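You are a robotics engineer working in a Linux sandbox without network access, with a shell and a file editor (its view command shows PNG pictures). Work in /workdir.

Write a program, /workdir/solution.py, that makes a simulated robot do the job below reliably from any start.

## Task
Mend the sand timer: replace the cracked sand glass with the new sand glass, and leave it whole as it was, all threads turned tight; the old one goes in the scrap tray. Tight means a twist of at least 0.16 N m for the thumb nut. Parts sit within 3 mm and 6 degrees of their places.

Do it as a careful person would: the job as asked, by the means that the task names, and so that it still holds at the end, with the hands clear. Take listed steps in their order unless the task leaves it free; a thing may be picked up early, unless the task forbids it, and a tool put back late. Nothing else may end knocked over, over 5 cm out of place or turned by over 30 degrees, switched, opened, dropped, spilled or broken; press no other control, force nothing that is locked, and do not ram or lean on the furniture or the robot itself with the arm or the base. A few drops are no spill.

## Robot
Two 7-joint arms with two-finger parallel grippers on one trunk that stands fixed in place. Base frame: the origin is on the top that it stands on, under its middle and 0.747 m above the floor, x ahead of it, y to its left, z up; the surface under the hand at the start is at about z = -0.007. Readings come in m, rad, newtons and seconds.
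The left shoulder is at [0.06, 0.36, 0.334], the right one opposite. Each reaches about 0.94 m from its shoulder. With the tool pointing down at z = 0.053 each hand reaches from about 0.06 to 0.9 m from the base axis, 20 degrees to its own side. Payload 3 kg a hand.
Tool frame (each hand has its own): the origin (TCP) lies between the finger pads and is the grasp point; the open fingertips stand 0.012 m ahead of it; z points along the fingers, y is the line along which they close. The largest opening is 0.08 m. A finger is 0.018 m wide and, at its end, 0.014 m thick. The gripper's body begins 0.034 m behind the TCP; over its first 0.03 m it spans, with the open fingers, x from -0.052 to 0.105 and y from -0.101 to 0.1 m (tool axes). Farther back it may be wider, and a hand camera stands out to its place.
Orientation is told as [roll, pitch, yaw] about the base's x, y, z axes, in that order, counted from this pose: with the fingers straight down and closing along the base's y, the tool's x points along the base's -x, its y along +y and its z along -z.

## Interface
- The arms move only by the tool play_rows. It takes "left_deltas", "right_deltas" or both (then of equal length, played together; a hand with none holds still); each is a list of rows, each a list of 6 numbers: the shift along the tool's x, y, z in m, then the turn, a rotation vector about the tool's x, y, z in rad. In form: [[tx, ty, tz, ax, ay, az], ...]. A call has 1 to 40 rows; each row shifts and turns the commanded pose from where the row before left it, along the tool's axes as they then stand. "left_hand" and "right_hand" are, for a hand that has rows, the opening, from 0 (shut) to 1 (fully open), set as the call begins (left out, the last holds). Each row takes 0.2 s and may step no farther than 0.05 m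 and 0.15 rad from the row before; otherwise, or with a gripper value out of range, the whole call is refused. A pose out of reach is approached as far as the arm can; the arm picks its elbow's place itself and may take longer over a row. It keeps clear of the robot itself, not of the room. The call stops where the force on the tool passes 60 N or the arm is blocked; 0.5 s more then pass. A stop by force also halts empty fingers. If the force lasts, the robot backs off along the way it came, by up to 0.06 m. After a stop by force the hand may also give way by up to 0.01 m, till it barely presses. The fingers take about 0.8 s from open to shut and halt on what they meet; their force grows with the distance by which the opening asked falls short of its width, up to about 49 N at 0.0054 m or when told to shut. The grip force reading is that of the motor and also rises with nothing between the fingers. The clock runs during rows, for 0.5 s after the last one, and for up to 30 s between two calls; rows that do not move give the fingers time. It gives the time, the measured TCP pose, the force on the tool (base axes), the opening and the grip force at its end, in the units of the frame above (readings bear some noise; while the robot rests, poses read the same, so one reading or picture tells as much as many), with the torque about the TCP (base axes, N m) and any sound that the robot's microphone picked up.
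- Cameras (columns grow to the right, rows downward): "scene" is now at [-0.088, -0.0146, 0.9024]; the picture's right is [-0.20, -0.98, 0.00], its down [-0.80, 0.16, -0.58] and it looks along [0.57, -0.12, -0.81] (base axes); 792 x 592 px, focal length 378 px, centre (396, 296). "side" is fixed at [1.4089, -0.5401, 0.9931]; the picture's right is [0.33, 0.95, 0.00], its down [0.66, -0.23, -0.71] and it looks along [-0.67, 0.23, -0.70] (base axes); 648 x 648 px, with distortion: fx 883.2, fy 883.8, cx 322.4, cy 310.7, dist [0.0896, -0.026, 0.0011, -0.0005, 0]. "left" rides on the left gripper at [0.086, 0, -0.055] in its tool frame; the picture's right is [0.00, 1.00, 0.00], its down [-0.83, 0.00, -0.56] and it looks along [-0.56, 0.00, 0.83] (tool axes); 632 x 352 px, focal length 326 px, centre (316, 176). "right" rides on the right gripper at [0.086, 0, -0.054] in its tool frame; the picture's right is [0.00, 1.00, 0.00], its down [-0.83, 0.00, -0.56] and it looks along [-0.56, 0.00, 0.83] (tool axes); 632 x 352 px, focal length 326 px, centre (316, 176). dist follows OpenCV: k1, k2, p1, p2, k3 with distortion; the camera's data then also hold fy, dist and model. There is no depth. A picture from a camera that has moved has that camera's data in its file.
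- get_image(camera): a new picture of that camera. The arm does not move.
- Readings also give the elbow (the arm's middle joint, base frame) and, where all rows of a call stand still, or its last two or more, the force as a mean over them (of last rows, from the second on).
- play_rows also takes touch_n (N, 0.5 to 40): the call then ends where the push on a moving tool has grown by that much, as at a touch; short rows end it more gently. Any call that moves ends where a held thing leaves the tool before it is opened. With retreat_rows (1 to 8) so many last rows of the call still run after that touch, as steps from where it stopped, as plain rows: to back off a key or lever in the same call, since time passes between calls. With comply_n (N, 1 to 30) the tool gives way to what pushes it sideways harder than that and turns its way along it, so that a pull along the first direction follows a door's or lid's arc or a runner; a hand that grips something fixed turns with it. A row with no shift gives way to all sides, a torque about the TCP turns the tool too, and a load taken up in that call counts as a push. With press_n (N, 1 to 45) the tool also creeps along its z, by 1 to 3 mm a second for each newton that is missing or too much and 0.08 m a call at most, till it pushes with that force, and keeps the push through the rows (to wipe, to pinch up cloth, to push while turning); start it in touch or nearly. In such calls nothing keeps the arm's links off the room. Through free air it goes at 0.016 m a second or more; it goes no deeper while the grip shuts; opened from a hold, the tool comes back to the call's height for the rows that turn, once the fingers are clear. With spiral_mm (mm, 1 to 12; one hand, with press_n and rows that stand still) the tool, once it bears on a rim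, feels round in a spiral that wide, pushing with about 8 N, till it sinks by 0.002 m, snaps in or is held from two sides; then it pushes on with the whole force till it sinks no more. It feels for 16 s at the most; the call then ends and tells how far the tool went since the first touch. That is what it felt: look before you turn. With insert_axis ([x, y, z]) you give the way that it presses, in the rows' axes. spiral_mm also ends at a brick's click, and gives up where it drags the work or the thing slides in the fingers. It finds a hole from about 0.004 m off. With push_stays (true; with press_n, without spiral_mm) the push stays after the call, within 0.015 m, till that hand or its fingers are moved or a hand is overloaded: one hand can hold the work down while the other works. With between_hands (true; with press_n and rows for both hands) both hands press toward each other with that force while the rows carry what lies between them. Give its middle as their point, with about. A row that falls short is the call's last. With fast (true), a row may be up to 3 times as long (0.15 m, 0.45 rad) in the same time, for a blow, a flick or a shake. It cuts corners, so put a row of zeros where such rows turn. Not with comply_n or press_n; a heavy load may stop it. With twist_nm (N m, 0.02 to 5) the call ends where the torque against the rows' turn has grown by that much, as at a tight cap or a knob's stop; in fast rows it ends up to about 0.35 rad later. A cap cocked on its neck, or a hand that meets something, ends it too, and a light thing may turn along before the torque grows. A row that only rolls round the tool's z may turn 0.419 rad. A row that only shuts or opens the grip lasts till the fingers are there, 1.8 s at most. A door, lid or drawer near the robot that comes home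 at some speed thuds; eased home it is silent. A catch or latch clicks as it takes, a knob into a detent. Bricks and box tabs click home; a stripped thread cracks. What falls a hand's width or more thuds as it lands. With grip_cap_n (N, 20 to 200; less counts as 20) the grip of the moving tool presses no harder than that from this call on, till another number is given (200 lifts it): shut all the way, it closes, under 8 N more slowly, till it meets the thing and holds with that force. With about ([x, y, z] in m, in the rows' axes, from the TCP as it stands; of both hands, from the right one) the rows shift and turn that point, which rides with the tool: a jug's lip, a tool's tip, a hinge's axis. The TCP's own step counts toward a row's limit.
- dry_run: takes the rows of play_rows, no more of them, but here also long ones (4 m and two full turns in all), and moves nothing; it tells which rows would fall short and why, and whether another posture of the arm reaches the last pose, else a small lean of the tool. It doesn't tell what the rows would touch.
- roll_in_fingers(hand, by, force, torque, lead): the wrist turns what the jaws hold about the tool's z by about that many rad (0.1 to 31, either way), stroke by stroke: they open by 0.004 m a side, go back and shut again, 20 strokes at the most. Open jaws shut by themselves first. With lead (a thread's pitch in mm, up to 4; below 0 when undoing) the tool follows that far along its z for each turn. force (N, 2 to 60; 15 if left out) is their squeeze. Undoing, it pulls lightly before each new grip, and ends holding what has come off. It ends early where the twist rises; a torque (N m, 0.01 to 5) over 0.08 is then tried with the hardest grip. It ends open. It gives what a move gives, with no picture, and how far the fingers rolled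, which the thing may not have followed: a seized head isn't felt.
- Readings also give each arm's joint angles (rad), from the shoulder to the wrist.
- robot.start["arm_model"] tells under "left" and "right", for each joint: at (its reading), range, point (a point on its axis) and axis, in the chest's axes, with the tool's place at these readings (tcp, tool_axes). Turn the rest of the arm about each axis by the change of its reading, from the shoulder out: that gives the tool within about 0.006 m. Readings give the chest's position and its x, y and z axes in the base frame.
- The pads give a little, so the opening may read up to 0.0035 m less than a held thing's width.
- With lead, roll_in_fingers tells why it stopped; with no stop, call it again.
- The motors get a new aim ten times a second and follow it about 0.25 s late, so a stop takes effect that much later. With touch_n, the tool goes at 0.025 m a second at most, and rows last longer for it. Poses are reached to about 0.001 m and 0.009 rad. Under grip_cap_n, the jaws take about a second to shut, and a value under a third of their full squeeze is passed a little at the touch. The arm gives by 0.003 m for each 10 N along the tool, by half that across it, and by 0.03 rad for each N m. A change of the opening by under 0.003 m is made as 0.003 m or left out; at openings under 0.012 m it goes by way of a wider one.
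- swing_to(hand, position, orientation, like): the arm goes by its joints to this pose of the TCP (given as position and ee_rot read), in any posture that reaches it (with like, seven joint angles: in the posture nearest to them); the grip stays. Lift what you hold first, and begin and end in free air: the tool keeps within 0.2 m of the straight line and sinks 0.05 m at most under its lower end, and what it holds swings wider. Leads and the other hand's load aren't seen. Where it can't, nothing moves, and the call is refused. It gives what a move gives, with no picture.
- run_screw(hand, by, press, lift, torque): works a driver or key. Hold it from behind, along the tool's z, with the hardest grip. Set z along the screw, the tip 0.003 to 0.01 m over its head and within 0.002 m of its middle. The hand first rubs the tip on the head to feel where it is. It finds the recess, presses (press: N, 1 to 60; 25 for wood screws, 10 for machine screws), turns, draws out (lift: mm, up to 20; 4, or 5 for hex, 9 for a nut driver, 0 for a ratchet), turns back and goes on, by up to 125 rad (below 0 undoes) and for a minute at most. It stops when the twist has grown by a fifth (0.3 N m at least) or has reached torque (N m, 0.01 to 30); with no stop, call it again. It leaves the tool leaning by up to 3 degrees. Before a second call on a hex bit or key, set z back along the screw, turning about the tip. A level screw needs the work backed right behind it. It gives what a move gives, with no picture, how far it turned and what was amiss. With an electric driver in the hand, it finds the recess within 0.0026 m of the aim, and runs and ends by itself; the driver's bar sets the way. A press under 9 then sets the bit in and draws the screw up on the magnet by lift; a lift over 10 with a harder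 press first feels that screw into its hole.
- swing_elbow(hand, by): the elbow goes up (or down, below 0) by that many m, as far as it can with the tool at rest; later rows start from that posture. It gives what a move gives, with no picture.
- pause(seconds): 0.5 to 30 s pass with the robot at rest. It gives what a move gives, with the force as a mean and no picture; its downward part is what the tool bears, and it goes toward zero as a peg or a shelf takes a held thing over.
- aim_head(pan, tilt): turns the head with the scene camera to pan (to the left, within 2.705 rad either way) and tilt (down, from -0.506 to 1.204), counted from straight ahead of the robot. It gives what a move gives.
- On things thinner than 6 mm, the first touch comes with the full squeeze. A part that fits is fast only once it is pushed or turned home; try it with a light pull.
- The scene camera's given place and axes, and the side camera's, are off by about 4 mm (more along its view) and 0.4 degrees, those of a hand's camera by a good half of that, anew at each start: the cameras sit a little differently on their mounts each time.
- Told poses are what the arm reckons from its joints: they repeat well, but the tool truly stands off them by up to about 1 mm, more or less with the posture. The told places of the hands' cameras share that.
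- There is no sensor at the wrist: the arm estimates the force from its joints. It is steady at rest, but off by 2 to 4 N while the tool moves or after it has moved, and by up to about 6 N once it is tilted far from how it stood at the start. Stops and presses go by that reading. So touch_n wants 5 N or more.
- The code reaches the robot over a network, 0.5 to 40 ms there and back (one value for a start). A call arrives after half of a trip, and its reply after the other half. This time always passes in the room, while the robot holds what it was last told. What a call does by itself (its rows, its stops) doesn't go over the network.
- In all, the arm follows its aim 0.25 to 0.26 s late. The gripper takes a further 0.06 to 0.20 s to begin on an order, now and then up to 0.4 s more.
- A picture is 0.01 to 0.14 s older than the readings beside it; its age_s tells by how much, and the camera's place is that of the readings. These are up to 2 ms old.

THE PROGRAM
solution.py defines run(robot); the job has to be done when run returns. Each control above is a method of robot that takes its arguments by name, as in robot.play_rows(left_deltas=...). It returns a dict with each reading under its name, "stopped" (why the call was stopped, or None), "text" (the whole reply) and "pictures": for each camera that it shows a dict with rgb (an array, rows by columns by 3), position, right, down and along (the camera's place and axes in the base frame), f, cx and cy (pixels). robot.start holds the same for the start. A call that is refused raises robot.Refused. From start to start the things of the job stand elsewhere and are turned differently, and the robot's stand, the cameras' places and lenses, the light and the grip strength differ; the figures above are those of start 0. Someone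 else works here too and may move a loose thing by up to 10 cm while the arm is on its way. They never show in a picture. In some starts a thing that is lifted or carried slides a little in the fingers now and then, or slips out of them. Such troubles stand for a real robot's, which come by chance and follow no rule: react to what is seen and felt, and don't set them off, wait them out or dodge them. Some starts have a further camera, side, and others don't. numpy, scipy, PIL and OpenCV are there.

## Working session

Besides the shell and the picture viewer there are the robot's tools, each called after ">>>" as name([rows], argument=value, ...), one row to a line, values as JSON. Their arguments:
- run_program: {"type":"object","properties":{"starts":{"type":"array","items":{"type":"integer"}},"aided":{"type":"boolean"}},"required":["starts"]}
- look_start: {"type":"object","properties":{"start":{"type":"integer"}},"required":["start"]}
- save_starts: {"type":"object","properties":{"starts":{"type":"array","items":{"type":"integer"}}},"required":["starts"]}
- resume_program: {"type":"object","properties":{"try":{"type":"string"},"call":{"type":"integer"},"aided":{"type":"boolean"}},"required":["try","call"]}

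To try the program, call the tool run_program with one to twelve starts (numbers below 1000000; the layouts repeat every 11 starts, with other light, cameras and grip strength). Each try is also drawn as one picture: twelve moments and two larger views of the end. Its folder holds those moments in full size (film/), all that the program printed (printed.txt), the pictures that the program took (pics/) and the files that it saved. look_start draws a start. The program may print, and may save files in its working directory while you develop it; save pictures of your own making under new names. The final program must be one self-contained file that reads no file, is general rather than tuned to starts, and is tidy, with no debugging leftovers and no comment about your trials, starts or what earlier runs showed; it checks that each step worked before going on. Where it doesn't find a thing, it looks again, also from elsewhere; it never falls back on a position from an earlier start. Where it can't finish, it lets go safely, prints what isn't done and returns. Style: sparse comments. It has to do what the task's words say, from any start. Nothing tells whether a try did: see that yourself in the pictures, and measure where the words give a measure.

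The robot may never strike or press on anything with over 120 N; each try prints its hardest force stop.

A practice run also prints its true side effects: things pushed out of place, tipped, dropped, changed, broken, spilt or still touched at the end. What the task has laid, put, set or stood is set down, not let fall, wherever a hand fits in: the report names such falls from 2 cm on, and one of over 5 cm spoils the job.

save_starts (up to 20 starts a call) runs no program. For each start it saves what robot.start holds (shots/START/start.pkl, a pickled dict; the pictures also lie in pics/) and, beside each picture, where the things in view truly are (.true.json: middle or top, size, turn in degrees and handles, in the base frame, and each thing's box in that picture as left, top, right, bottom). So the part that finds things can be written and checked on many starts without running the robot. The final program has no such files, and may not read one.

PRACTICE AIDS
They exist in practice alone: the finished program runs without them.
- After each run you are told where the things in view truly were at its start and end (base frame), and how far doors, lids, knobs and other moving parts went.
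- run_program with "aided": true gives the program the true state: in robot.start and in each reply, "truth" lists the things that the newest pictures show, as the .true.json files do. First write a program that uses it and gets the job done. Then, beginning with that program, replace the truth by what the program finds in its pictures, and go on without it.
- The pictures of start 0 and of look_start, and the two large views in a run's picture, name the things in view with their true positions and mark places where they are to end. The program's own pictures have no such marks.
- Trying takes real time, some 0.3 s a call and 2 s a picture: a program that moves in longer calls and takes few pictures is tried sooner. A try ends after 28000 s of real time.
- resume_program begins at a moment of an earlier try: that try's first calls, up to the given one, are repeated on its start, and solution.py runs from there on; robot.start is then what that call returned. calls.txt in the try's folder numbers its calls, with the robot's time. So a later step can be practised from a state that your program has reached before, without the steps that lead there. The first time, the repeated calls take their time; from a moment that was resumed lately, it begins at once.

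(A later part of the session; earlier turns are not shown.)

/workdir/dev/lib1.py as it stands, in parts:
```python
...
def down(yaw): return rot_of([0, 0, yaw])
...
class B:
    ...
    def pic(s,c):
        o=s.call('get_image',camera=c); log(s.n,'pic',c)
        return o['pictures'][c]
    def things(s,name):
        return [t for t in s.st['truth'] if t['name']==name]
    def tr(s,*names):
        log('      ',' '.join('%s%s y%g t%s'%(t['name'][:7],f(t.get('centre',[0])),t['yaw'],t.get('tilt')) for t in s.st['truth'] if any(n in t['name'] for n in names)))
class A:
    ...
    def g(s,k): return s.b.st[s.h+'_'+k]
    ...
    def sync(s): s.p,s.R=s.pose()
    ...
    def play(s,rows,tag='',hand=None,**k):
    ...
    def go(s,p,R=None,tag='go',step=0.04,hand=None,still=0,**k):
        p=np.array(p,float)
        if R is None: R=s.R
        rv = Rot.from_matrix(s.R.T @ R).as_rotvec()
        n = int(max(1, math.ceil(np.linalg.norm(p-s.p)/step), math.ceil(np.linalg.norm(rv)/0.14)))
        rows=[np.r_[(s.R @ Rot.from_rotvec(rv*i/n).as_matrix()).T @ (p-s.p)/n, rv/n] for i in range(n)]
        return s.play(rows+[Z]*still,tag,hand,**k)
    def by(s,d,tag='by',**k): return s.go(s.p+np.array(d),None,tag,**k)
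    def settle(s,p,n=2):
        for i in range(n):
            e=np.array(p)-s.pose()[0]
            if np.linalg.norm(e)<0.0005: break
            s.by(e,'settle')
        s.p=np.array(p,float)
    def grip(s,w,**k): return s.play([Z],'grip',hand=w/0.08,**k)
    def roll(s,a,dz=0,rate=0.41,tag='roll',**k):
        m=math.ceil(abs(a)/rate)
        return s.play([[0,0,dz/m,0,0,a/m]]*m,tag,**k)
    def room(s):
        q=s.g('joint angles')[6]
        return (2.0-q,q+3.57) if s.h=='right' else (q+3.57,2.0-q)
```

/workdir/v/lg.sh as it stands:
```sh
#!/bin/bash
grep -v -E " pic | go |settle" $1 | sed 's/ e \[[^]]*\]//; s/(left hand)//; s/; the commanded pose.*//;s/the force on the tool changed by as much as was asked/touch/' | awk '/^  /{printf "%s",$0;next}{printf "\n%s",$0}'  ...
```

```bash
cd /workdir; grep -E "^(7[5-9]|8[0-2]) " runs/010_start3/log.txt | cut -c1-200; bash v/lg.sh runs/010_start6/log.txt | grep -v -E "^[0-9]+ grip" | sed -E 's/ \[-?[0-9.]+,-?[0-9.]+,-?[0-9.]+\] F/ F/; s/the torque grew by the amount asked/TW/; s/stopped in row/row/' | cut -c1-200 | awk 'NR>2 && NR<16 || NR>43' | grep -v -E "roll .* 0\.0(29|30)[0-9]* 0\.[0-9]$"
```

```text
75 pull 118.4 p [0.5041,0.0803,0.1842] e [0.3,-0.1,-2.75] [-0.002,-0.009,2.709] F [-0.2,-1.1,-9.3] T [0.06,0.08,0] 0.0228 63.0
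76 by 119.2 p [0.5041,0.0803,0.1841] e [0.3,-0.1,1.15] [-0.002,-0.004,2.707] F [-3.1,-0.5,0.1] T [0.08,-0.09,-0.04] 0.0228 62.6
77 grip 120.6 p [0.5041,0.0804,0.183] e [0.3,0,0.05] [-0.002,-0.004,2.707] F [-2.7,-1.8,-0.4] T [0.08,-0.35,-0.05] 0.0297 0.0
78 roll 123.7 p [0.5045,0.0808,0.1832] e [0.7,0.4,0.25] [-0.004,0,1.269] F [-0.8,0.8,0.9] T [-0.21,-0.25,-0.04] 0.0297 0.1
79 roll 124.6 p [0.5045,0.0806,0.183] e [0.7,0.2,0.05] [-0.003,0,1.06] F [-3,0,0.3] T [-0.22,-0.4,-0.01] 0.0297 0.1
80 settle 125.4 p [0.5028,0.0833,0.1779] e [0.5,0.5,-0.05] [-0.002,0,1.063] F [0.4,-0.8,-0.3] T [-0.14,0.06,0.01] 0.0297 0.1
81 grip 126.3 p [0.503,0.083,0.1781] e [0,0,0.1] [-0.002,-0.001,1.063] F [0.3,-1.2,-0.4] T [-0.12,0.06,0.01] 0.0223 63.5
82 roll 127.4 p [0.503,0.0829,0.178] e [0,-0.1,0.75] [0,-0.002,0.62] F [-0.2,0,0.7] T [-0.12,-0.23,0.05] 0.0223 62.8 stopped in row 3 (left hand): the torque grew by the amount asked; the commanded po
10 by 12.1 p [0.3834,-0.0787,0.1681] F [-3.6,-1.6,0.3] T [0.13,-0.2,0.19] 0.0298 0.1
12 by 14.7 p [0.3845,-0.078,0.168] F [-9.4,-5.6,22] T [-0.01,-0.21,0.03] 0.0224 58.7 nut [0.384,-0.078,0.162] 112.0 0 frame [0.425,-0.061,0.077] 112.0 0
13 t 15.9 p [0.3852,-0.0774,0.168] F [-7.5,-5.3,20.5] T [0.23,-0.1,0.08] 0.0224 58.2 nut [0.385,-0.077,0.162] 113.0 0 frame [0.426,-0.06,0.077] 112.0 0
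14 t 17.0 p [0.3852,-0.0773,0.168] F [-7.7,-4.9,20.6] T [0.22,-0.1,0.07] 0.0224 57.7 nut [0.385,-0.077,0.162] 114.0 0 frame [0.426,-0.06,0.077] 112.0 0
15 t 18.1 p [0.3852,-0.0773,0.168] F [-7.6,-4.7,21.2] T [0.17,-0.04,0.1] 0.0224 57.9 nut [0.385,-0.077,0.162] 114.0 0 frame [0.426,-0.06,0.077] 112.0 0
16 t 19.3 p [0.3852,-0.0773,0.168] F [-7.7,-4.3,20.4] T [0.1,-0.19,0.08] 0.0224 58.2 nut [0.385,-0.077,0.162] 115.0 0 frame [0.426,-0.06,0.077] 112.0 0
17 t 20.4 p [0.3853,-0.0773,0.168] F [-8.4,-4.7,20.2] T [0.14,-0.45,0.18] 0.0224 58.1 nut [0.385,-0.077,0.162] 116.0 0 frame [0.426,-0.06,0.077] 112.0 0
18 t 21.6 p [0.3853,-0.0773,0.168] F [-7.5,-4.9,19.7] T [0.31,-0.18,0.13] 0.0224 57.8 nut [0.385,-0.077,0.162] 116.0 0 frame [0.426,-0.06,0.077] 112.0 0
19 t 22.7 p [0.3853,-0.0772,0.168] F [-6.8,-3.9,22] T [-0.08,-0.13,0.1] 0.0224 58.2 nut [0.385,-0.077,0.162] 121.0 0 frame [0.426,-0.06,0.077] 112.0 0
20 t 23.8 p [0.3853,-0.0772,0.168] F [-4.4,-4.5,21.2] T [-0.06,0.1,0.07] 0.0224 58.1 nut [0.385,-0.077,0.162] 126.0 0 frame [0.426,-0.06,0.077] 112.0 0
21 t 25.0 p [0.3854,-0.0771,0.168] F [-5.7,-4.8,20.5] T [-0.1,-0.08,0.11] 0.0221 58.4 nut [0.385,-0.077,0.162] 130.0 0 frame [0.426,-0.06,0.077] 112.0 0
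22 t 26.1 p [0.3854,-0.0771,0.168] F [-5.7,-3.6,20.8] T [0,0.07,0.09] 0.0221 57.3 nut [0.385,-0.077,0.162] 135.0 0 frame [0.426,-0.06,0.077] 112.0 0
60 roll 105.3 p [0.383,-0.0784,0.1794] F [-2.3,0.4,-1.4] T [-0.05,-0.1,0.05] 0.0221 57.8
turns 7.496418908164889 nut [0.381,-0.079,0.169] -78.0 0 frame [0.422,-0.058,0.077] 117.0 0
61 by 106.4 p [0.3831,-0.0787,0.2102] F [-2.5,-2,-3.6] T [0.32,-0.12,-0.08] 0.0221 57.6 nut [0.381,-0.079,0.2] -78.0 0 frame [0.422,-0.058,0.077] 117.0 0
off [-0.0021 -0.0003 -0.0102] s [ 0.38190471 -0.07842957 0.077 ]
63 roll 107.5 p [0.3834,-0.0787,0.2102] F [-1.4,1.3,-1.9] T [-0.13,-0.08,0.08] 0.0221 57.7
64 roll 108.2 p [0.3831,-0.0786,0.21] F [-2.9,-1,-1.3] T [0.3,-0.14,-0.09] 0.0221 58.3
off [-0.0011 -0.0004 -0.011 ] s [ 0.38190471 -0.07842957 0.077 ] nut [0.383,-0.079,0.176] -59.0 0 frame [0.422,-0.058,0.077] 117.0 0
68 by 111.9 p [0.3833,-0.0784,0.1809] F [-3,-1.2,-6] T [0.13,-0.15,-0.05] 0.0221 57.7 row 5 (right hand): touch nut [0.382,-0.079,0.17] -59.0 2 frame [0.42,-0.06,0.078] 118.0 2
70 by 113.1 p [0.3835,-0.0782,0.1814] F [-1.9,-1,-2.1] T [-0.01,0.05,0.12] 0.0221 57.7 nut [0.382,-0.079,0.171] -59.0 1 frame [0.42,-0.06,0.078] 118.0 2
71 roll 114.5 p [0.3836,-0.0793,0.1802] F [-1.5,1.1,-3.1] T [-0.31,0.14,-0.06] 0.0221 57.8 nut [0.382,-0.079,0.17] -126.0 1 frame [0.422,-0.059,0.078] 114.0 1
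72 roll 115.6 p [0.3844,-0.0784,0.1792] F [-2,-0.9,-5.9] T [0.2,0.08,0.08] 0.0221 58.4 nut [0.384,-0.078,0.169] 166.0 1 frame [0.427,-0.066,0.078] 103.0 1
73 roll 116.7 p [0.3834,-0.0786,0.179] F [-2,-1.7,-4.1] T [0.45,0,-0.06] 0.0221 57.6 nut [0.384,-0.078,0.169] 98.0 0 frame [0.418,-0.107,0.077] 50.0 0
74 roll 117.9 p [0.3843,-0.0785,0.1789] F [-0.8,-1.5,-2.7] T [0.23,0.07,0.15] 0.0221 58.0 nut [0.385,-0.079,0.168] 31.0 0 frame [0.418,-0.109,0.077] 48.0 0
75 pull 119.0 p [0.3839,-0.0786,0.1833] F [-1.5,-2,-7.2] T [0.44,0.13,-0.09] 0.0221 58.0 nut [0.384,-0.079,0.173] 30.0 2 frame [0.415,-0.107,0.08] 48.0 3
76 by 119.8 p [0.3838,-0.0782,0.1815] F [-1.7,0.1,-2.4] T [0.13,0.12,0.1] 0.0218 58.1 nut [0.384,-0.079,0.171] 30.0 2 frame [0.415,-0.107,0.078] 47.0 2
82 roll 128.0 p [0.3793,-0.0789,0.1746] F [-2.2,-0.5,-0.2] T [0.21,-0.08,0.01] 0.0227 57.8 row 4 (right hand): TW nut [0.379,-0.079,0.168] -5.0 0 frame [0.414,-0.108,0.077] 5
88 roll 140.1 p [0.38,-0.0786,0.1741] F [-1.8,1,-2.1] T [0.07,0,0.19] 0.023 58.1 row 24 (right hand): TW nut [0.38,-0.079,0.168] 86.0 1 frame [0.413,-0.109,0.077] 48.0 0
94 roll 149.8 p [0.3811,-0.0789,0.1722] F [-1.7,-0.7,-1.2] T [0.12,-0.3,0.17] 0.0224 57.7 nut [0.381,-0.079,0.166] 175.0 0 frame [0.414,-0.109,0.077] 48.0 0
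100 roll 163.3 p [0.3811,-0.0781,0.1719] F [-2.9,0.9,-3.3] T [0,-0.14,0.14] 0.0227 57.7 row 24 (right hand): TW nut [0.381,-0.079,0.166] -94.0 0 frame [0.414,-0.109,0.077] 47
106 roll 171.2 p [0.382,-0.0781,0.1714] F [-1.5,-1.8,-0.9] T [0.38,-0.05,0.04] 0.0221 57.9 row 2 (right hand): TW nut [0.381,-0.079,0.165] -99.0 0 frame [0.414,-0.109,0.077] 
112 roll 177.5 p [0.383,-0.079,0.1709] F [-1.4,-1.4,-1.3] T [0.1,-0.08,0.04] 0.0221 57.6 row 5 (right hand): TW nut [0.382,-0.079,0.165] -143.0 0 frame [0.415,-0.11,0.077] 47
118 roll 183.4 p [0.3823,-0.079,0.1715] F [-1.9,-1,0.4] T [0.06,0.09,-0.04] 0.0227 57.9 row 3 (right hand): TW nut [0.381,-0.079,0.165] 179.0 0 frame [0.414,-0.11,0.077] 47.
124 roll 194.9 p [0.3831,-0.0782,0.1712] F [-1.4,-1.7,-2.4] T [0.47,0.09,0] 0.0227 58.0 nut [0.384,-0.079,0.166] -90.0 1 frame [0.415,-0.111,0.078] 45.0 1
130 roll 205.6 p [0.3844,-0.0774,0.1697] F [-1.2,0.6,1.7] T [0.21,0.04,0.06] 0.0224 57.4 nut [0.385,-0.078,0.164] -1.0 0 frame [0.414,-0.113,0.077] 41.0 0
136 roll 213.2 p [0.383,-0.0777,0.1702] F [-1.5,0,-2.8] T [0.11,-0.04,-0.01] 0.0227 58.3 row 2 (right hand): TW nut [0.383,-0.077,0.164] -6.0 0 frame [0.412,-0.112,0.077] 40
141 roll 219.9 p [0.3829,-0.078,0.1697] F [-1.8,1.3,-0.8] T [-0.01,-0.11,0] 0.023 58.0 row 9 (right hand): TW nut [0.382,-0.079,0.164] 176.0 0 frame [0.411,-0.113,0.077] 40.0 0
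147 roll 231.9 p [0.3838,-0.0765,0.1682] F [-0.8,-1.3,-2.1] T [0.37,0.04,-0.21] 0.023 57.4 nut [0.385,-0.078,0.163] -94.0 0 frame [0.406,-0.117,0.077] 29.0 0
152 pause 238.8 p [0.3836,-0.0765,0.1686] F [-1.7,-0.3,-2.2] T [0.34,-0.04,0.03] 0.0227 57.8
153 by 240.7 p [0.385,-0.0746,0.1688] F [-2.9,-2.2,18.9] T [0.19,0.1,-0.11] 0.0227 57.9 nut [0.385,-0.075,0.163] -93.0 1 frame [0.406,-0.115,0.078] 29.0 1
154 t 241.8 p [0.3849,-0.0748,0.1688] F [-3.5,-0.9,20.6] T [0,0.08,-0.02] 0.0227 57.6 nut [0.385,-0.075,0.163] -93.0 1 frame [0.406,-0.115,0.077] 29.0 1
155 t 243.0 p [0.3849,-0.0746,0.1688] F [-3.3,-0.4,20.2] T [0,-0.02,-0.08] 0.0227 58.0 nut [0.385,-0.075,0.163] -94.0 1 frame [0.406,-0.115,0.077] 29.0 1
156 t 244.1 p [0.3849,-0.0746,0.1688] F [-3.5,0,20.9] T [0.01,0,-0.09] 0.0227 58.1 nut [0.385,-0.075,0.163] -94.0 1 frame [0.406,-0.115,0.078] 29.0 1
157 t 245.2 p [0.3851,-0.0744,0.1688] F [-4,1.1,20.9] T [-0.03,-0.14,-0.18] 0.0227 57.8 nut [0.385,-0.074,0.163] -95.0 1 frame [0.406,-0.115,0.078] 29.0 1
158 t 246.4 p [0.3851,-0.0743,0.1688] F [-3.8,1,21.2] T [-0.16,0.02,-0.16] 0.0227 57.6 nut [0.385,-0.074,0.163] -95.0 1 frame [0.406,-0.115,0.078] 29.0 1
159 t 247.5 p [0.3852,-0.0741,0.1688] F [-3.4,1.5,20.7] T [-0.12,-0.04,-0.1] 0.0227 58.8 nut [0.385,-0.074,0.163] -96.0 1 frame [0.406,-0.115,0.078] 29.0 1
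160 t 248.7 p [0.3855,-0.0737,0.1688] F [-3,1.2,19.4] T [-0.16,-0.06,-0.09] 0.0227 58.0 nut [0.385,-0.074,0.163] -96.0 1 frame [0.406,-0.114,0.078] 29.0 1
161 t 249.8 p [0.3852,-0.0742,0.1688] F [-2.6,-0.2,21.5] T [-0.06,-0.04,-0.04] 0.0224 58.1 nut [0.385,-0.074,0.163] -97.0 1 frame [0.406,-0.115,0.078] 29.0 1
162 t 250.9 p [0.3853,-0.074,0.1688] F [-3.4,-2.4,21.1] T [0.15,-0.09,0.01] 0.0224 57.7 nut [0.385,-0.074,0.163] -98.0 1 frame [0.406,-0.115,0.078] 29.0 1
163 t 252.1 p [0.3855,-0.0738,0.1688] F [-2.2,-2.3,20.6] T [0.22,0,-0.18] 0.0224 58.1 nut [0.385,-0.074,0.163] -100.0 1 frame [0.406,-0.114,0.078] 29.0 1
164 t 253.2 p [0.3853,-0.074,0.1687] F [-3.9,-1.8,20.4] T [0.23,-0.24,-0.07] 0.0224 57.8 nut [0.385,-0.074,0.163] -102.0 1 frame [0.406,-0.115,0.078] 29.0 1
165 t 254.4 p [0.3854,-0.0738,0.1687] F [-2.8,-1.4,20.9] T [0.23,-0.05,0] 0.0224 58.0 nut [0.385,-0.074,0.163] -103.0 1 frame [0.406,-0.114,0.078] 29.0 1
166 t 255.5 p [0.3855,-0.0737,0.1687] F [-4.1,-1.6,20.6] T [0.15,-0.16,-0.09] 0.0224 58.1 nut [0.385,-0.074,0.163] -105.0 1 frame [0.406,-0.114,0.078] 29.0 1
167 t 256.6 p [0.3854,-0.0739,0.1687] F [-4.6,-1.6,21.5] T [0.13,-0.15,-0.05] 0.0224 58.2 nut [0.385,-0.074,0.163] -107.0 1 frame [0.406,-0.114,0.078] 29.0 1
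168 t 257.8 p [0.3855,-0.0737,0.1687] F [-3.9,-0.4,21.3] T [0.06,-0.02,0.02] 0.0224 57.5 nut [0.385,-0.074,0.163] -108.0 1 frame [0.406,-0.114,0.078] 29.0 1
169 t 258.9 p [0.3853,-0.074,0.1686] F [-2.3,0.6,19.6] T [-0.03,-0.04,-0.13] 0.0224 57.8 nut [0.385,-0.074,0.163] -110.0 1 frame [0.406,-0.115,0.078] 29.0 1
170 pause 261.5 p [0.3854,-0.074,0.1686] F [-2.1,0.7,19.8] T [0.03,0.02,-0.13] 0.0224 58.0
171 by 262.8 p [0.3835,-0.0765,0.1686] F [1.3,1.1,-1] T [-0.01,0.35,-0.06] 0.0224 57.7 nut [0.383,-0.077,0.162] -110.0 0 frame [0.405,-0.116,0.077] 30.0 0
173 by 264.7 p [0.3837,-0.0771,0.2396] F [-1.7,0.7,-2.4] T [-0.01,0.06,-0.16] 0.0326 0.0
```

```bash
cd /workdir; cat > dev/e9.py <<'E'
def run(robot):
    b=B(robot)
    c=np.array(b.things('timer frame')[0]['centre'])
    a,o=(b.right,b.left) if c[1]<-0.03 else (b.left,b.right)
    o.go([0.4,0.45 if o is b.left else -0.45,0.42])
    def C(n,i=0): return np.array(b.things(n)[i]['centre'])
    def S(k):
        t=b.things('thumb nut')[k]; fr=b.things('timer frame')[0]
        return '%d/%d/%d'%(t['yaw']-fr['yaw'],fr['yaw'],fr['tilt'])
    out=open('out.txt','w')
    for k in range(3):
        n=C('thumb nut',k)
        if k==0: a.go([n[0],n[1],0.36])
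        a.go([n[0],n[1],n[2]+0.07],hand=0.375); b.pic(a.h)
        n=C('thumb nut',k); c=C('timer frame'); z0=n[2]
        u=(c-n); u[2]=0; u/=np.linalg.norm(u)
        a.roll(-(a.room()[1]-1.5))
        a.go([n[0],n[1],n[2]+0.02]); a.settle([n[0],n[1],n[2]+0.02])
        a.by([0,0,-0.014],step=0.01)
        a.grip(0,grip_cap_n=20 if k==2 else 200)
        a.play([Z]*2)
        a.by(u*[0.001,0.0015,0.001][k]+[0,0,-[0.008,0.014,0.008][k]],step=0.003,still=3)
        print('nut',k,'grip',a.g('gripper_force'),'F',a.g('ft_force'),'u',np.round(u,2),'T0',a.g('ft_torque')[2],S(k),file=out)
        for sg,m in ((1,20),(-1,24)):
            L=[]
            for i in range(m):
                o=a.play([[0,0,0,0,0,sg*0.03]],'t')
                L.append('%.2f:%s'%(a.g('ft_torque')[2],S(k))+('!'+o['text'].split('heard')[1][:20] if 'heard' in o['text'] else ''))
            print(sg,' '.join(L),'F',a.g('ft_force'),file=out,flush=True)
        a.by(-u*[0.001,0.0015,0.001][k]+[0,0,[0.008,0.014,0.008][k]],step=0.003)
        a.grip(0.032); a.by([0,0,0.07]); a.sync()
    print('calls',b.n)
E
cat dev/lib1.py dev/e9.py > solution.py
```

```text
(no output)
```

>>> run_program(starts=[3,6,1,2], aided=true)

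```text
start 3: the program ran to its end; ended at 142 s after 173 calls; force stops 0; side effects: none; picture: runs/011_start3/film.png
truly, at the start (base frame, m): timer frame middle [0.544, 0.058, 0.081], turned 61.0 degrees; new sand glass middle [0.501, 0.269, 0.062], turned -107.0 degrees; top plate middle [0.544, 0.058, 0.16], turned 61.0 degrees; thumb nut middle [0.504, 0.079, 0.167], turned 61.0 degrees; thumb nut middle [0.545, 0.013, 0.167], turned 61.0 degrees; thumb nut middle [0.582, 0.081, 0.167], turned 61.0 degrees; cracked sand glass middle [0.544, 0.058, 0.084], turned 61.0 degrees; scrap tray top [0.497, -0.222, 0.0], turned 103.0 degrees; scrap tray middle [0.497, -0.222, 0.011], turned 103.0 degrees; spares board middle [0.509, 0.312, 0.003], turned 89.0 degrees
truly, at the end (base frame, m): timer frame middle [0.555, 0.069, 0.081], turned 46.0 degrees; new sand glass middle [0.501, 0.269, 0.062], turned -107.0 degrees; top plate middle [0.555, 0.069, 0.16], turned 46.0 degrees; thumb nut middle [0.522, 0.1, 0.167], turned 47.0 degrees; thumb nut middle [0.544, 0.025, 0.167], turned 67.0 degrees; thumb nut middle [0.598, 0.081, 0.167], turned 76.0 degrees; cracked sand glass middle [0.555, 0.069, 0.084], turned 46.0 degrees; scrap tray top [0.497, -0.222, 0.0], turned 103.0 degrees; spares board middle [0.509, 0.312, 0.003], turned 89.0 degrees; scrap tray middle [0.497, -0.222, 0.011], turned 103.0 degrees
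calls 173

start 6: the program ran to its end; ended at 142 s after 169 calls; force stops 0; side effects: none; picture: runs/011_start6/film.png
truly, at the start (base frame, m): timer frame middle [0.425, -0.062, 0.077], turned 112.0 degrees; new sand glass middle [0.54, 0.219, 0.058], turned 4.0 degrees; top plate middle [0.425, -0.062, 0.155], turned 112.0 degrees; thumb nut middle [0.383, -0.079, 0.162], turned 112.0 degrees; thumb nut middle [0.46, -0.089, 0.162], turned 112.0 degrees; thumb nut middle [0.431, -0.017, 0.162], turned 112.0 degrees; cracked sand glass middle [0.425, -0.062, 0.08], turned 112.0 degrees; scrap tray top [0.502, -0.276, -0.004], turned 67.0 degrees; scrap tray middle [0.502, -0.276, 0.007], turned 67.0 degrees; spares board middle [0.516, 0.294, -0.001], turned 82.0 degrees; timer leaflet middle [0.192, 0.068, 0.125], turned 81.0 degrees
truly, at the end (base frame, m): timer frame middle [0.428, -0.057, 0.077], turned 97.0 degrees; new sand glass middle [0.54, 0.219, 0.058], turned 4.0 degrees; top plate middle [0.428, -0.058, 0.155], turned 97.0 degrees; thumb nut middle [0.383, -0.062, 0.162], turned 109.0 degrees; thumb nut middle [0.455, -0.093, 0.162], turned 114.0 degrees; thumb nut middle [0.446, -0.015, 0.162], turned 132.0 degrees; cracked sand glass middle [0.428, -0.057, 0.08], turned 97.0 degrees; scrap tray top [0.502, -0.276, -0.004], turned 67.0 degrees; timer leaflet middle [0.192, 0.068, 0.125], turned 81.0 degrees; scrap tray middle [0.502, -0.276, 0.007], turned 67.0 degrees; spares board middle [0.516, 0.294, -0.001], turned 82.0 degrees; polishing cloth middle [0.359, 0.565, 0.019], its own corners [[0.374, 0.549, -0.007], [0.343, 0.658, 0.0], [0.332, 0.507, 0.044], [0.33, 0.448, -0.007]], 19% lying open
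calls 169

start 1: the program ran to its end; ended at 143 s after 172 calls; force stops 0; side effects: none; picture: runs/011_start1/film.png
truly, at the start (base frame, m): timer frame middle [0.441, -0.2, 0.083], turned 115.0 degrees; new sand glass middle [0.322, -0.063, 0.064], turned 76.0 degrees; top plate middle [0.441, -0.2, 0.161], turned 115.0 degrees; thumb nut middle [0.401, -0.219, 0.168], turned 115.0 degrees; thumb nut middle [0.478, -0.225, 0.168], turned 115.0 degrees; thumb nut middle [0.445, -0.155, 0.168], turned 115.0 degrees; cracked sand glass middle [0.441, -0.2, 0.086], turned 115.0 degrees; scrap tray top [0.67, -0.399, 0.002], turned 137.0 degrees; scrap tray middle [0.67, -0.399, 0.013], turned 137.0 degrees
truly, at the end (base frame, m): timer frame middle [0.431, -0.205, 0.083], turned 125.0 degrees; new sand glass middle [0.322, -0.063, 0.064], turned 76.0 degrees; top plate middle [0.431, -0.205, 0.161], turned 125.0 degrees; thumb nut middle [0.394, -0.231, 0.168], turned 149.0 degrees; thumb nut middle [0.472, -0.224, 0.168], turned 144.0 degrees; thumb nut middle [0.427, -0.16, 0.168], turned 155.0 degrees; cracked sand glass middle [0.43, -0.205, 0.086], turned 125.0 degrees; scrap tray top [0.67, -0.399, 0.002], turned 137.0 degrees; timer leaflet middle [0.267, -0.332, 0.13], turned 129.0 degrees; spares board middle [0.309, 0.012, 0.005], turned 127.0 degrees; scrap tray middle [0.67, -0.399, 0.013], turned 137.0 degrees
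calls 172

start 2: the program ran to its end; ended at 139 s after 168 calls; force stops 0; side effects: none; picture: runs/011_start2/film.png
truly, at the start (base frame, m): timer frame middle [0.363, 0.07, 0.081], turned 110.0 degrees; new sand glass middle [0.436, 0.281, 0.062], turned -157.0 degrees; top plate middle [0.363, 0.07, 0.159], turned 110.0 degrees; thumb nut middle [0.321, 0.055, 0.166], turned 110.0 degrees; thumb nut middle [0.398, 0.041, 0.166], turned 110.0 degrees; thumb nut middle [0.371, 0.114, 0.166], turned 110.0 degrees; cracked sand glass middle [0.363, 0.07, 0.084], turned 110.0 degrees; scrap tray top [0.39, -0.261, 0.0], turned 54.0 degrees; scrap tray middle [0.39, -0.261, 0.011], turned 54.0 degrees; spares board middle [0.472, 0.321, 0.003], turned 75.0 degrees
truly, at the end (base frame, m): timer frame middle [0.377, 0.086, 0.081], turned 92.0 degrees; new sand glass middle [0.436, 0.281, 0.062], turned -157.0 degrees; top plate middle [0.377, 0.086, 0.159], turned 92.0 degrees; thumb nut middle [0.332, 0.084, 0.166], turned 113.0 degrees; thumb nut middle [0.401, 0.047, 0.166], turned 113.0 degrees; thumb nut middle [0.399, 0.125, 0.166], turned 114.0 degrees; cracked sand glass middle [0.378, 0.086, 0.084], turned 91.0 degrees; scrap tray top [0.39, -0.261, 0.0], turned 54.0 degrees; timer leaflet middle [0.16, 0.023, 0.128], turned 86.0 degrees; spares board middle [0.472, 0.321, 0.003], turned 75.0 degrees
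calls 168
```

```bash
cd /workdir; for s in 3 6 1 2; do echo "== $s"; cat runs/011_start$s/out.txt | sed 's/0\././g'; done
```

```text
== 3
nut 0 grip 62.9 F [-6.4, 1.3, 19.0] u [ .89 -.46  .  ] T0 .03 0/61/0
1 .24:0/60/0 .30:-1/60/0 .26:-3/60/0 .33:-3/59/0 .38:-4/58/0 .26:-5/57/0 .21:-5/55/0 .08:-5/53/0 .15:-4/51/0 .14:-4/49/0 .18:-4/48/0 .14:-4/46/0 .14:-4/44/0 .15:-5/43/0 .13:-4/41/0 .23:-5/40/0 .02:-4/38/0 .14:-4/36/0 .25:-5/35/0 .36:-4/33/0 F [-.5, .0, 18.2]
-1 -.18:-4/34/0 -.14:-5/36/0 -.02:-4/37/0 .03:-3/38/0 .04:-3/39/0 .11:-3/41/0 -.05:-3/43/0 -.02:-2/44/0 -.01:-3/46/0 -.09:-2/47/0 -.08:-2/49/0 -.12:-2/51/0 -.23:-2/52/0 -.28:-2/54/0 -.21:-2/56/0 -.24:-1/57/0 -.17:-1/59/0 -.17:-1/60/0 -.19:-1/62/0 -.21:-1/64/0 -.17:-2/66/0 -.28:0/66/0 -.37:1/67/0 -.33:1/68/0 F [1.7, -2.0, 16.8]
nut 1 grip 62.6 F [-3.7, .3, 29.3] u [-.16  .99  .  ] T0 .1 0/69/0
1 .23:-2/69/0 .13:-2/67/1 .11:-2/65/0 .16:-2/64/1 .12:-3/63/1 -.01:-3/61/0 .13:-2/59/0 .16:-3/58/0 .16:-3/56/0 .03:-3/54/0 .03:-3/53/0 .04:-3/51/0 .05:-3/49/0 .07:-3/47/0 .10:-3/46/0 .04:-3/44/0 .01:-3/42/0 .05:-3/41/0 .04:-3/39/0 -.01:-3/37/0 F [-2.2, 1.9, 26.5]
-1 -.12:-4/39/0 -.23:-3/40/0 -.21:-4/42/0 -.13:-4/44/0 -.15:-3/45/0 -.29:-3/47/0 -.31:-3/48/0 -.29:-3/50/0 -.20:-4/52/0 -.12:-3/53/0 -.21:-3/55/0 -.24:-4/57/0 -.29:-2/57/0 -.31:0/57/0 -.26:1/58/0 -.10:2/58/0 -.07:4/58/0 -.02:9/58/0 .01:11/58/0 .00:13/58/0 -.10:14/58/0 -.13:16/58/0 -.15:18/58/0 -.18:19/58/0 F [-3.4, .1, 25.3]
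nut 2 grip 18.0 F [-4.2, 3.0, 16.2] u [-.89 -.45  .  ] T0 -.06 0/56/0
1 .10:0/56/0 -.11:0/56/0 .10:0/56/0 -.01:0/56/0 .05:0/56/0 -.01:0/55/0 .06:0/55/0 .13:0/55/0 .19:0/54/0 .24:0/53/0 .15:-1/53/0 .06:-1/51/0 .12:-1/49/0 .16:-2/49/0 .07:-1/46/0 .06:-2/45/0 .00:-2/43/0 -.03:-2/42/0 .19:-2/40/0 .13:-2/39/0 F [-1.1, -.5, 9.4]
-1 -.15:-2/40/0 -.11:-3/42/0 -.15:-2/43/0 -.14:-1/44/0 -.12:-1/45/0 -.07:1/45/0 -.04:3/45/0 -.03:3/46/0 .05:5/46/0 .05:7/46/0 .02:9/46/0 .05:10/46/0 .03:12/46/0 .04:14/46/0 -.04:16/46/0 .01:18/46/0 .04:19/46/0 .03:21/46/0 .00:22/46/0 .01:24/46/0 .06:26/46/0 .04:28/46/0 .05:29/46/0 .14:31/46/0 F [-.3, -1.0, 11.0]
== 6
nut 0 grip 58.7 F [-8.6, -2.1, 2.9] u [.93 .38 .  ] T0 .12 1/112/0
1 .19:-1/112/0 .26:-2/112/0 .18:-3/112/0 .12:-5/112/0 .16:-6/112/0 .22:-7/112/0 .27:-9/112/0 .24:-9/111/0 .24:-9/109/0 .18:-9/108/0 .21:-9/106/0 .26:-8/104/0 .12:-9/103/0 .04:-9/101/0 .13:-9/100/0 .03:-9/98/0 .09:-9/96/0 .07:-9/94/0 .17:-9/93/0 .14:-9/91/0 F [-.8, -.2, 13.8]
-1 -.17:-9/92/0 -.10:-9/94/0 -.11:-9/96/0 -.08:-9/97/0 -.15:-9/99/0 .10:-8/100/0 -.08:-9/102/0 .01:-9/104/0 -.10:-8/104/0 -.03:-8/106/0 -.13:-7/107/0 .00:-7/109/0 -.03:-5/109/0 -.11:-5/110/0 -.07:-4/111/0 .01:-2/111/0 -.04:0/111/0 -.06:1/111/0 -.05:3/111/0 -.11:5/111/0 .00:7/111/0 .01:9/111/0 .04:10/111/0 .02:12/111/0 F [-.7, -.2, 15.4]
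nut 1 grip 58.1 F [-.9, -8.0, 26.2] u [-.77  .64  .  ] T0 -.09 0/111/1
1 .06:-1/111/1 .10:-2/111/1 .11:-3/111/1 .18:-4/111/1 .15:-5/110/1 .14:-6/110/1 .21:-7/109/1 .27:-8/108/1 .31:-7/106/1 .22:-8/105/1 .28:-7/103/1 .16:-7/101/0 .14:-8/100/0 .07:-8/98/0 .21:-8/97/0 .12:-8/95/0 .11:-8/93/0 .10:-8/92/0 .06:-8/90/0 .14:-8/88/0 F [-5.1, .1, 25.8]
-1 -.14:-8/90/0 -.10:-8/91/0 -.08:-8/93/0 .02:-8/95/0 -.06:-7/96/0 -.06:-8/98/0 -.19:-7/99/0 -.12:-7/101/0 -.10:-7/103/0 -.16:-7/104/0 -.13:-7/106/0 -.10:-5/106/0 -.22:-3/106/0 -.06:-2/106/0 -.13:0/106/0 -.07:2/106/0 .08:3/106/0 -.07:5/106/0 -.09:7/106/0 -.01:9/106/0 -.10:10/106/0 .01:12/106/0 -.06:14/106/0 -.17:16/106/0 F [-1.7, -1.9, 25.6]
nut 2 grip 16.9 F [-2.9, -.7, 12.0] u [-.27 -.96  .  ] T0 .03 0/105/0
1 .07:-1/105/0 .14:-2/104/0 .20:-2/103/0 .08:0/102/0 .03:-2/102/0 .02:-3/102/0 -.02:-4/102/0 .29:-5/101/0 .18:-5/99/0 .17:-6/99/0 .18:-5/97/0 .10:-6/97/0 .08:-6/97/0 .13:-5/96/0 .13:-5/96/0 .07:-5/96/0 .11:-5/96/0 .24:-5/96/0 .19:-6/96/0 .15:-6/95/0 F [-1.9, 3.3, 1.8]
-1 -.08:-5/95/0 -.11:-3/95/0 -.07:-2/95/0 .00:1/95/0 -.04:2/95/0 -.03:4/95/0 -.01:5/95/0 -.03:7/95/0 .07:9/95/0 -.12:11/95/0 -.14:13/95/0 .10:15/95/0 .02:16/95/0 -.18:18/95/0 -.19:20/95/0 -.16:21/95/0 -.08:23/95/0 -.09:25/95/0 -.07:27/95/0 -.10:29/95/0 .00:30/95/0 .00:33/95/0 .01:34/95/0 -.08:36/95/0 F [-3.3, -1.4, 11.8]
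== 1
nut 0 grip 37.3 F [-6.4, -3.6, 16.6] u [.9  .43 .  ] T0 .04 0/115/0
1 .09:-1/115/0 .11:-2/115/0 .09:-3/115/0 .10:-3/115/0 .15:-4/115/0 .12:-5/115/0 .08:-5/115/0 .07:-5/115/0 .11:-5/115/0 .00:-6/115/0 .00:-6/115/0 .03:-6/115/0 .05:-6/115/0 .09:-5/114/0 .14:-6/114/0 .18:-7/114/0 .14:-8/114/0 .12:-9/114/0 .16:-10/113/0 .25:-10/112/0 F [-1.3, -1.6, 13.5]
-1 -.12:-11/113/0 -.17:-10/114/0 -.15:-9/115/0 -.31:-9/116/0 -.24:-7/116/0 -.09:-7/117/0 -.15:-5/117/0 -.08:-4/118/0 .07:-3/118/0 .01:-1/118/0 -.01:1/118/0 .02:2/118/0 .01:5/118/0 .01:6/118/0 .06:8/118/0 -.07:10/118/0 -.04:11/118/0 -.04:13/118/0 -.04:15/118/0 -.05:16/118/0 -.01:18/118/0 -.01:20/118/0 -.06:22/118/0 -.09:24/118/0 F [1.5, .5, 11.6]
nut 1 grip 36.9 F [-3.3, -6.0, 27.5] u [-.86  .52  .  ] T0 .01 0/118/1
1 .06:-2/118/0 .07:-3/118/1 .15:-5/118/1 .24:-6/118/1 .23:-8/118/1 .25:-9/118/1 .26:-9/118/1 .26:-9/118/1 .22:-9/118/1 .02:-9/118/1 .03:-9/118/1 .03:-9/118/1 .02:-9/118/1 -.01:-9/118/1 -.03:-9/118/1 -.05:-9/118/1 .06:-9/118/1 -.04:-10/117/1 -.05:-9/115/1 -.06:-9/113/1 F [-1.7, 1.2, 24.3]
-1 -.26:-10/115/1 -.40:-9/116/1 -.16:-9/118/1 -.30:-9/119/1 -.33:-9/121/0 -.33:-10/123/0 -.29:-10/125/0 -.32:-9/126/0 -.23:-9/128/0 -.30:-8/128/0 -.24:-6/128/0 -.15:-4/128/0 -.09:-2/128/0 -.04:-1/128/0 -.07:1/128/0 -.05:3/128/0 -.06:5/128/0 -.02:7/128/0 -.06:8/128/0 -.09:10/128/0 -.07:12/128/0 -.05:15/128/0 -.08:17/128/0 -.10:18/128/0 F [1.7, -3.3, 22.2]
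nut 2 grip 17.9 F [-5.2, .0, 15.6] u [ .11 -.99  .  ] T0 -.02 0/128/0
1 .03:-1/128/0 -.01:-2/128/0 .01:-3/128/0 -.03:-4/128/0 -.04:-4/128/0 -.01:-4/128/0 .00:-3/127/0 -.01:-4/127/0 -.08:-4/127/0 .00:-4/127/0 -.02:-3/126/0 -.02:-3/126/0 .04:-3/126/0 .01:-3/126/0 .07:-4/126/0 .03:-6/126/0 .06:-7/126/0 .11:-8/126/0 .16:-9/125/0 .07:-8/123/0 F [1.1, -2.2, 1.0]
-1 -.13:-7/123/0 -.13:-5/123/0 -.12:-4/123/0 -.13:-2/123/0 -.15:0/123/0 -.14:0/124/0 -.13:2/124/0 -.07:4/124/0 -.05:6/124/0 -.08:7/124/0 -.04:9/124/0 -.04:11/124/0 -.01:12/124/0 .02:14/124/0 .05:16/124/0 .00:18/124/0 .00:19/124/0 .04:21/124/0 .04:23/124/0 -.06:25/124/0 -.04:26/124/0 -.07:28/124/0 -.13:29/124/0 -.16:31/124/0 F [1.1, 2.8, 9.5]
== 2
nut 0 grip 49.0 F [-1.4, 2.1, 22.4] u [.94 .34 .  ] T0 -.01 0/110/0
1 .19:-2/110/0 .18:-4/110/0 .18:-5/110/0 .22:-7/110/0 .19:-9/110/0 .25:-10/110/0 .27:-11/109/0 .34:-12/109/0 .45:-14/109/0 .33:-15/109/0 .39:-16/109/0 .48:-16/109/0 .31:-16/109/0 .30:-16/109/0 .24:-16/109/0 .37:-16/109/0 .36:-16/109/0 .19:-16/109/0 .18:-16/109/0 .13:-16/109/0 F [-2.5, .9, 17.9]
-1 -.46:-16/109/0 -.35:-15/110/0 -.22:-16/112/0 -.24:-15/113/0 -.41:-13/113/0 -.20:-12/114/0 -.34:-11/114/0 -.31:-9/114/0 -.25:-7/114/0 -.21:-6/114/0 -.24:-3/114/0 .06:-2/114/0 -.11:0/114/0 -.02:2/114/0 -.07:4/114/0 .02:6/114/0 .06:7/114/0 -.02:9/114/0 -.02:11/114/0 -.11:12/114/0 -.05:14/114/0 -.06:16/114/0 .01:18/114/0 -.03:20/114/0 F [-2.7, -.2, 17.6]
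nut 1 grip 49.5 F [-3.3, 3.4, 32.0] u [-.78  .62  .  ] T0 .1 0/112/0
1 .13:-1/112/1 .12:-2/111/1 .08:-3/110/1 .11:-3/109/0 .08:-3/107/1 .14:-3/105/0 .14:-4/104/0 .04:-3/102/0 .00:-4/101/0 -.06:-5/100/0 .00:-5/99/0 .21:-6/98/0 .15:-6/97/0 .12:-6/95/0 .14:-7/94/0 .20:-8/94/0 .24:-9/93/0 .20:-10/92/0 .38:-10/91/0 .33:-11/91/0 F [2.4, .9, 31.0]
-1 -.30:-11/91/0 -.41:-11/91/0 -.28:-11/91/0 -.26:-11/91/0 -.26:-11/91/0 -.24:-10/91/0 -.17:-9/92/0 -.21:-8/92/0 -.21:-6/92/0 -.13:-4/92/0 -.14:-2/92/0 -.12:-1/92/0 -.04:1/92/0 -.11:3/92/0 -.08:5/92/0 -.10:6/92/0 -.11:8/92/0 -.04:10/92/0 -.02:11/92/0 .00:13/92/0 .02:15/92/0 -.05:17/92/0 -.03:18/92/0 -.05:20/92/0 F [1.3, 1.1, 3.0]
nut 2 grip 18.9 F [-3.9, 8.2, 17.7] u [-.49 -.87  .  ] T0 .02 0/91/0
1 .04:0/91/0 .07:0/91/0 -.14:0/91/0 .17:-1/91/0 .14:-3/91/0 .21:-4/91/0 .15:-6/91/0 .23:-7/91/0 .26:-8/91/0 .14:-7/90/0 .10:-7/90/0 .07:-7/90/0 .09:-7/90/0 .11:-8/90/0 .24:-8/89/0 .30:-9/89/0 .34:-11/89/0 .26:-12/89/0 .28:-13/89/0 .43:-14/89/0 F [-1.4, 3.0, 13.3]
-1 -.15:-14/89/0 -.14:-14/89/0 -.23:-14/89/0 -.20:-13/89/0 -.20:-12/89/0 -.14:-10/89/0 -.24:-9/89/0 -.07:-7/89/0 -.03:-5/89/0 -.11:-4/89/0 .03:-2/89/0 -.10:0/89/0 -.01:2/89/0 .05:4/89/0 -.02:5/89/0 .11:7/89/0 .07:9/89/0 -.01:11/89/0 -.10:12/89/0 .00:14/89/0 -.03:16/89/0 -.05:18/89/0 -.03:20/89/0 -.05:22/89/0 F [.4, -.8, 1.6]
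```

```bash
cd /workdir; cat > dev/e10.py <<'E'
def run(robot):
    b=B(robot)
    TR={}
    def pic(a,tag):
        b.pic(a.h); TR[b.n]=dict(tag=tag,truth=b.st['truth'],p=a.g('position'),rpy=a.g('ee_rot'),open=a.g('opening'))
        json.dump(TR,open('truth.json','w'))
    c=np.array(b.things('timer frame')[0]['centre'])
    g=np.array(b.things('new sand glass')[0]['centre'])
    t=b.things('scrap tray')[0]; t=np.array(t.get('top',t.get('centre')))
    z0=c[2]-0.085
    def C(n,i=0): return np.array(b.things(n)[i]['centre'])
    def az(a,p): return math.atan2(p[1]-(0.36 if a.h=='left' else -0.36),p[0]-0.06)
    def park(a): a.go([a.p[0],a.p[1],0.42]); a.go([0.3,0.62 if a is b.left else -0.62,0.42],down(az(a,[0.3,0.62 if a is b.left else -0.62])))
    a,o=(b.right,b.left) if c[1]<0.06 else (b.left,b.right)
    park(o)
    a.go([c[0],c[1],0.36],down(az(a,c))); pic(a,'timer_high')
    a.go([c[0],c[1],z0+0.24]); pic(a,'timer')
    s=1 if a.h=='left' else -1
    a.roll(-s*1.3); pic(a,'timer'); a.roll(s*4.0); pic(a,'timer'); 
    n=C('thumb nut',0)
    a.go([n[0],n[1],z0+0.21],hand=0.375); pic(a,'nut_near')
    a.roll(-s*2.7); pic(a,'nut_near')
    a.settle([n[0],n[1],z0+0.21]); a.by([0,0,-0.033],step=0.012); pic(a,'nut_open'); a.grip(0); pic(a,'nut_held'); a.grip(0.03); a.by([0,0,0.08],hand=0.375)
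    if a is b.left: park(a); a=b.right
    a.go([t[0],t[1],0.3],down(az(a,t)),hand=1); pic(a,'tray')
    park(a); b.pic('scene'); TR[b.n]=dict(tag='scene',truth=b.st['truth'])
    a=b.left
    a.go([g[0],g[1],0.33],down(az(a,g))); pic(a,'glass_high')
    g=C('new sand glass')
    a.go([g[0],g[1],z0+0.22],hand=0.55); pic(a,'glass')
    a.roll(2.0); pic(a,'glass')
    a.roll(-2.0)
    g=C('new sand glass')
    a.go([g[0],g[1],z0+0.16]); a.settle([g[0],g[1],z0+0.16]); pic(a,'glass_near')
    a.by([0,0,-0.034],step=0.01)
    hard=int(c[0]*1000)%2
    a.grip(0,grip_cap_n=200 if hard else 35); pic(a,'glass_grip')
    a.by([0,0,0.06],step=0.02); pic(a,'glass_held'); b.tr('new')
    print(hard,a.g('gripper_force'),a.g('opening'),b.things('new sand glass')[0]['tilt'])
    a.by([0,0,-0.05],step=0.02); a.by([0,0,-0.015],step=0.002,touch_n=5); a.grip(0.045); a.by([0,0,0.08])
E
cat dev/lib1.py dev/e10.py > solution.py
```

```text
(no output)
```

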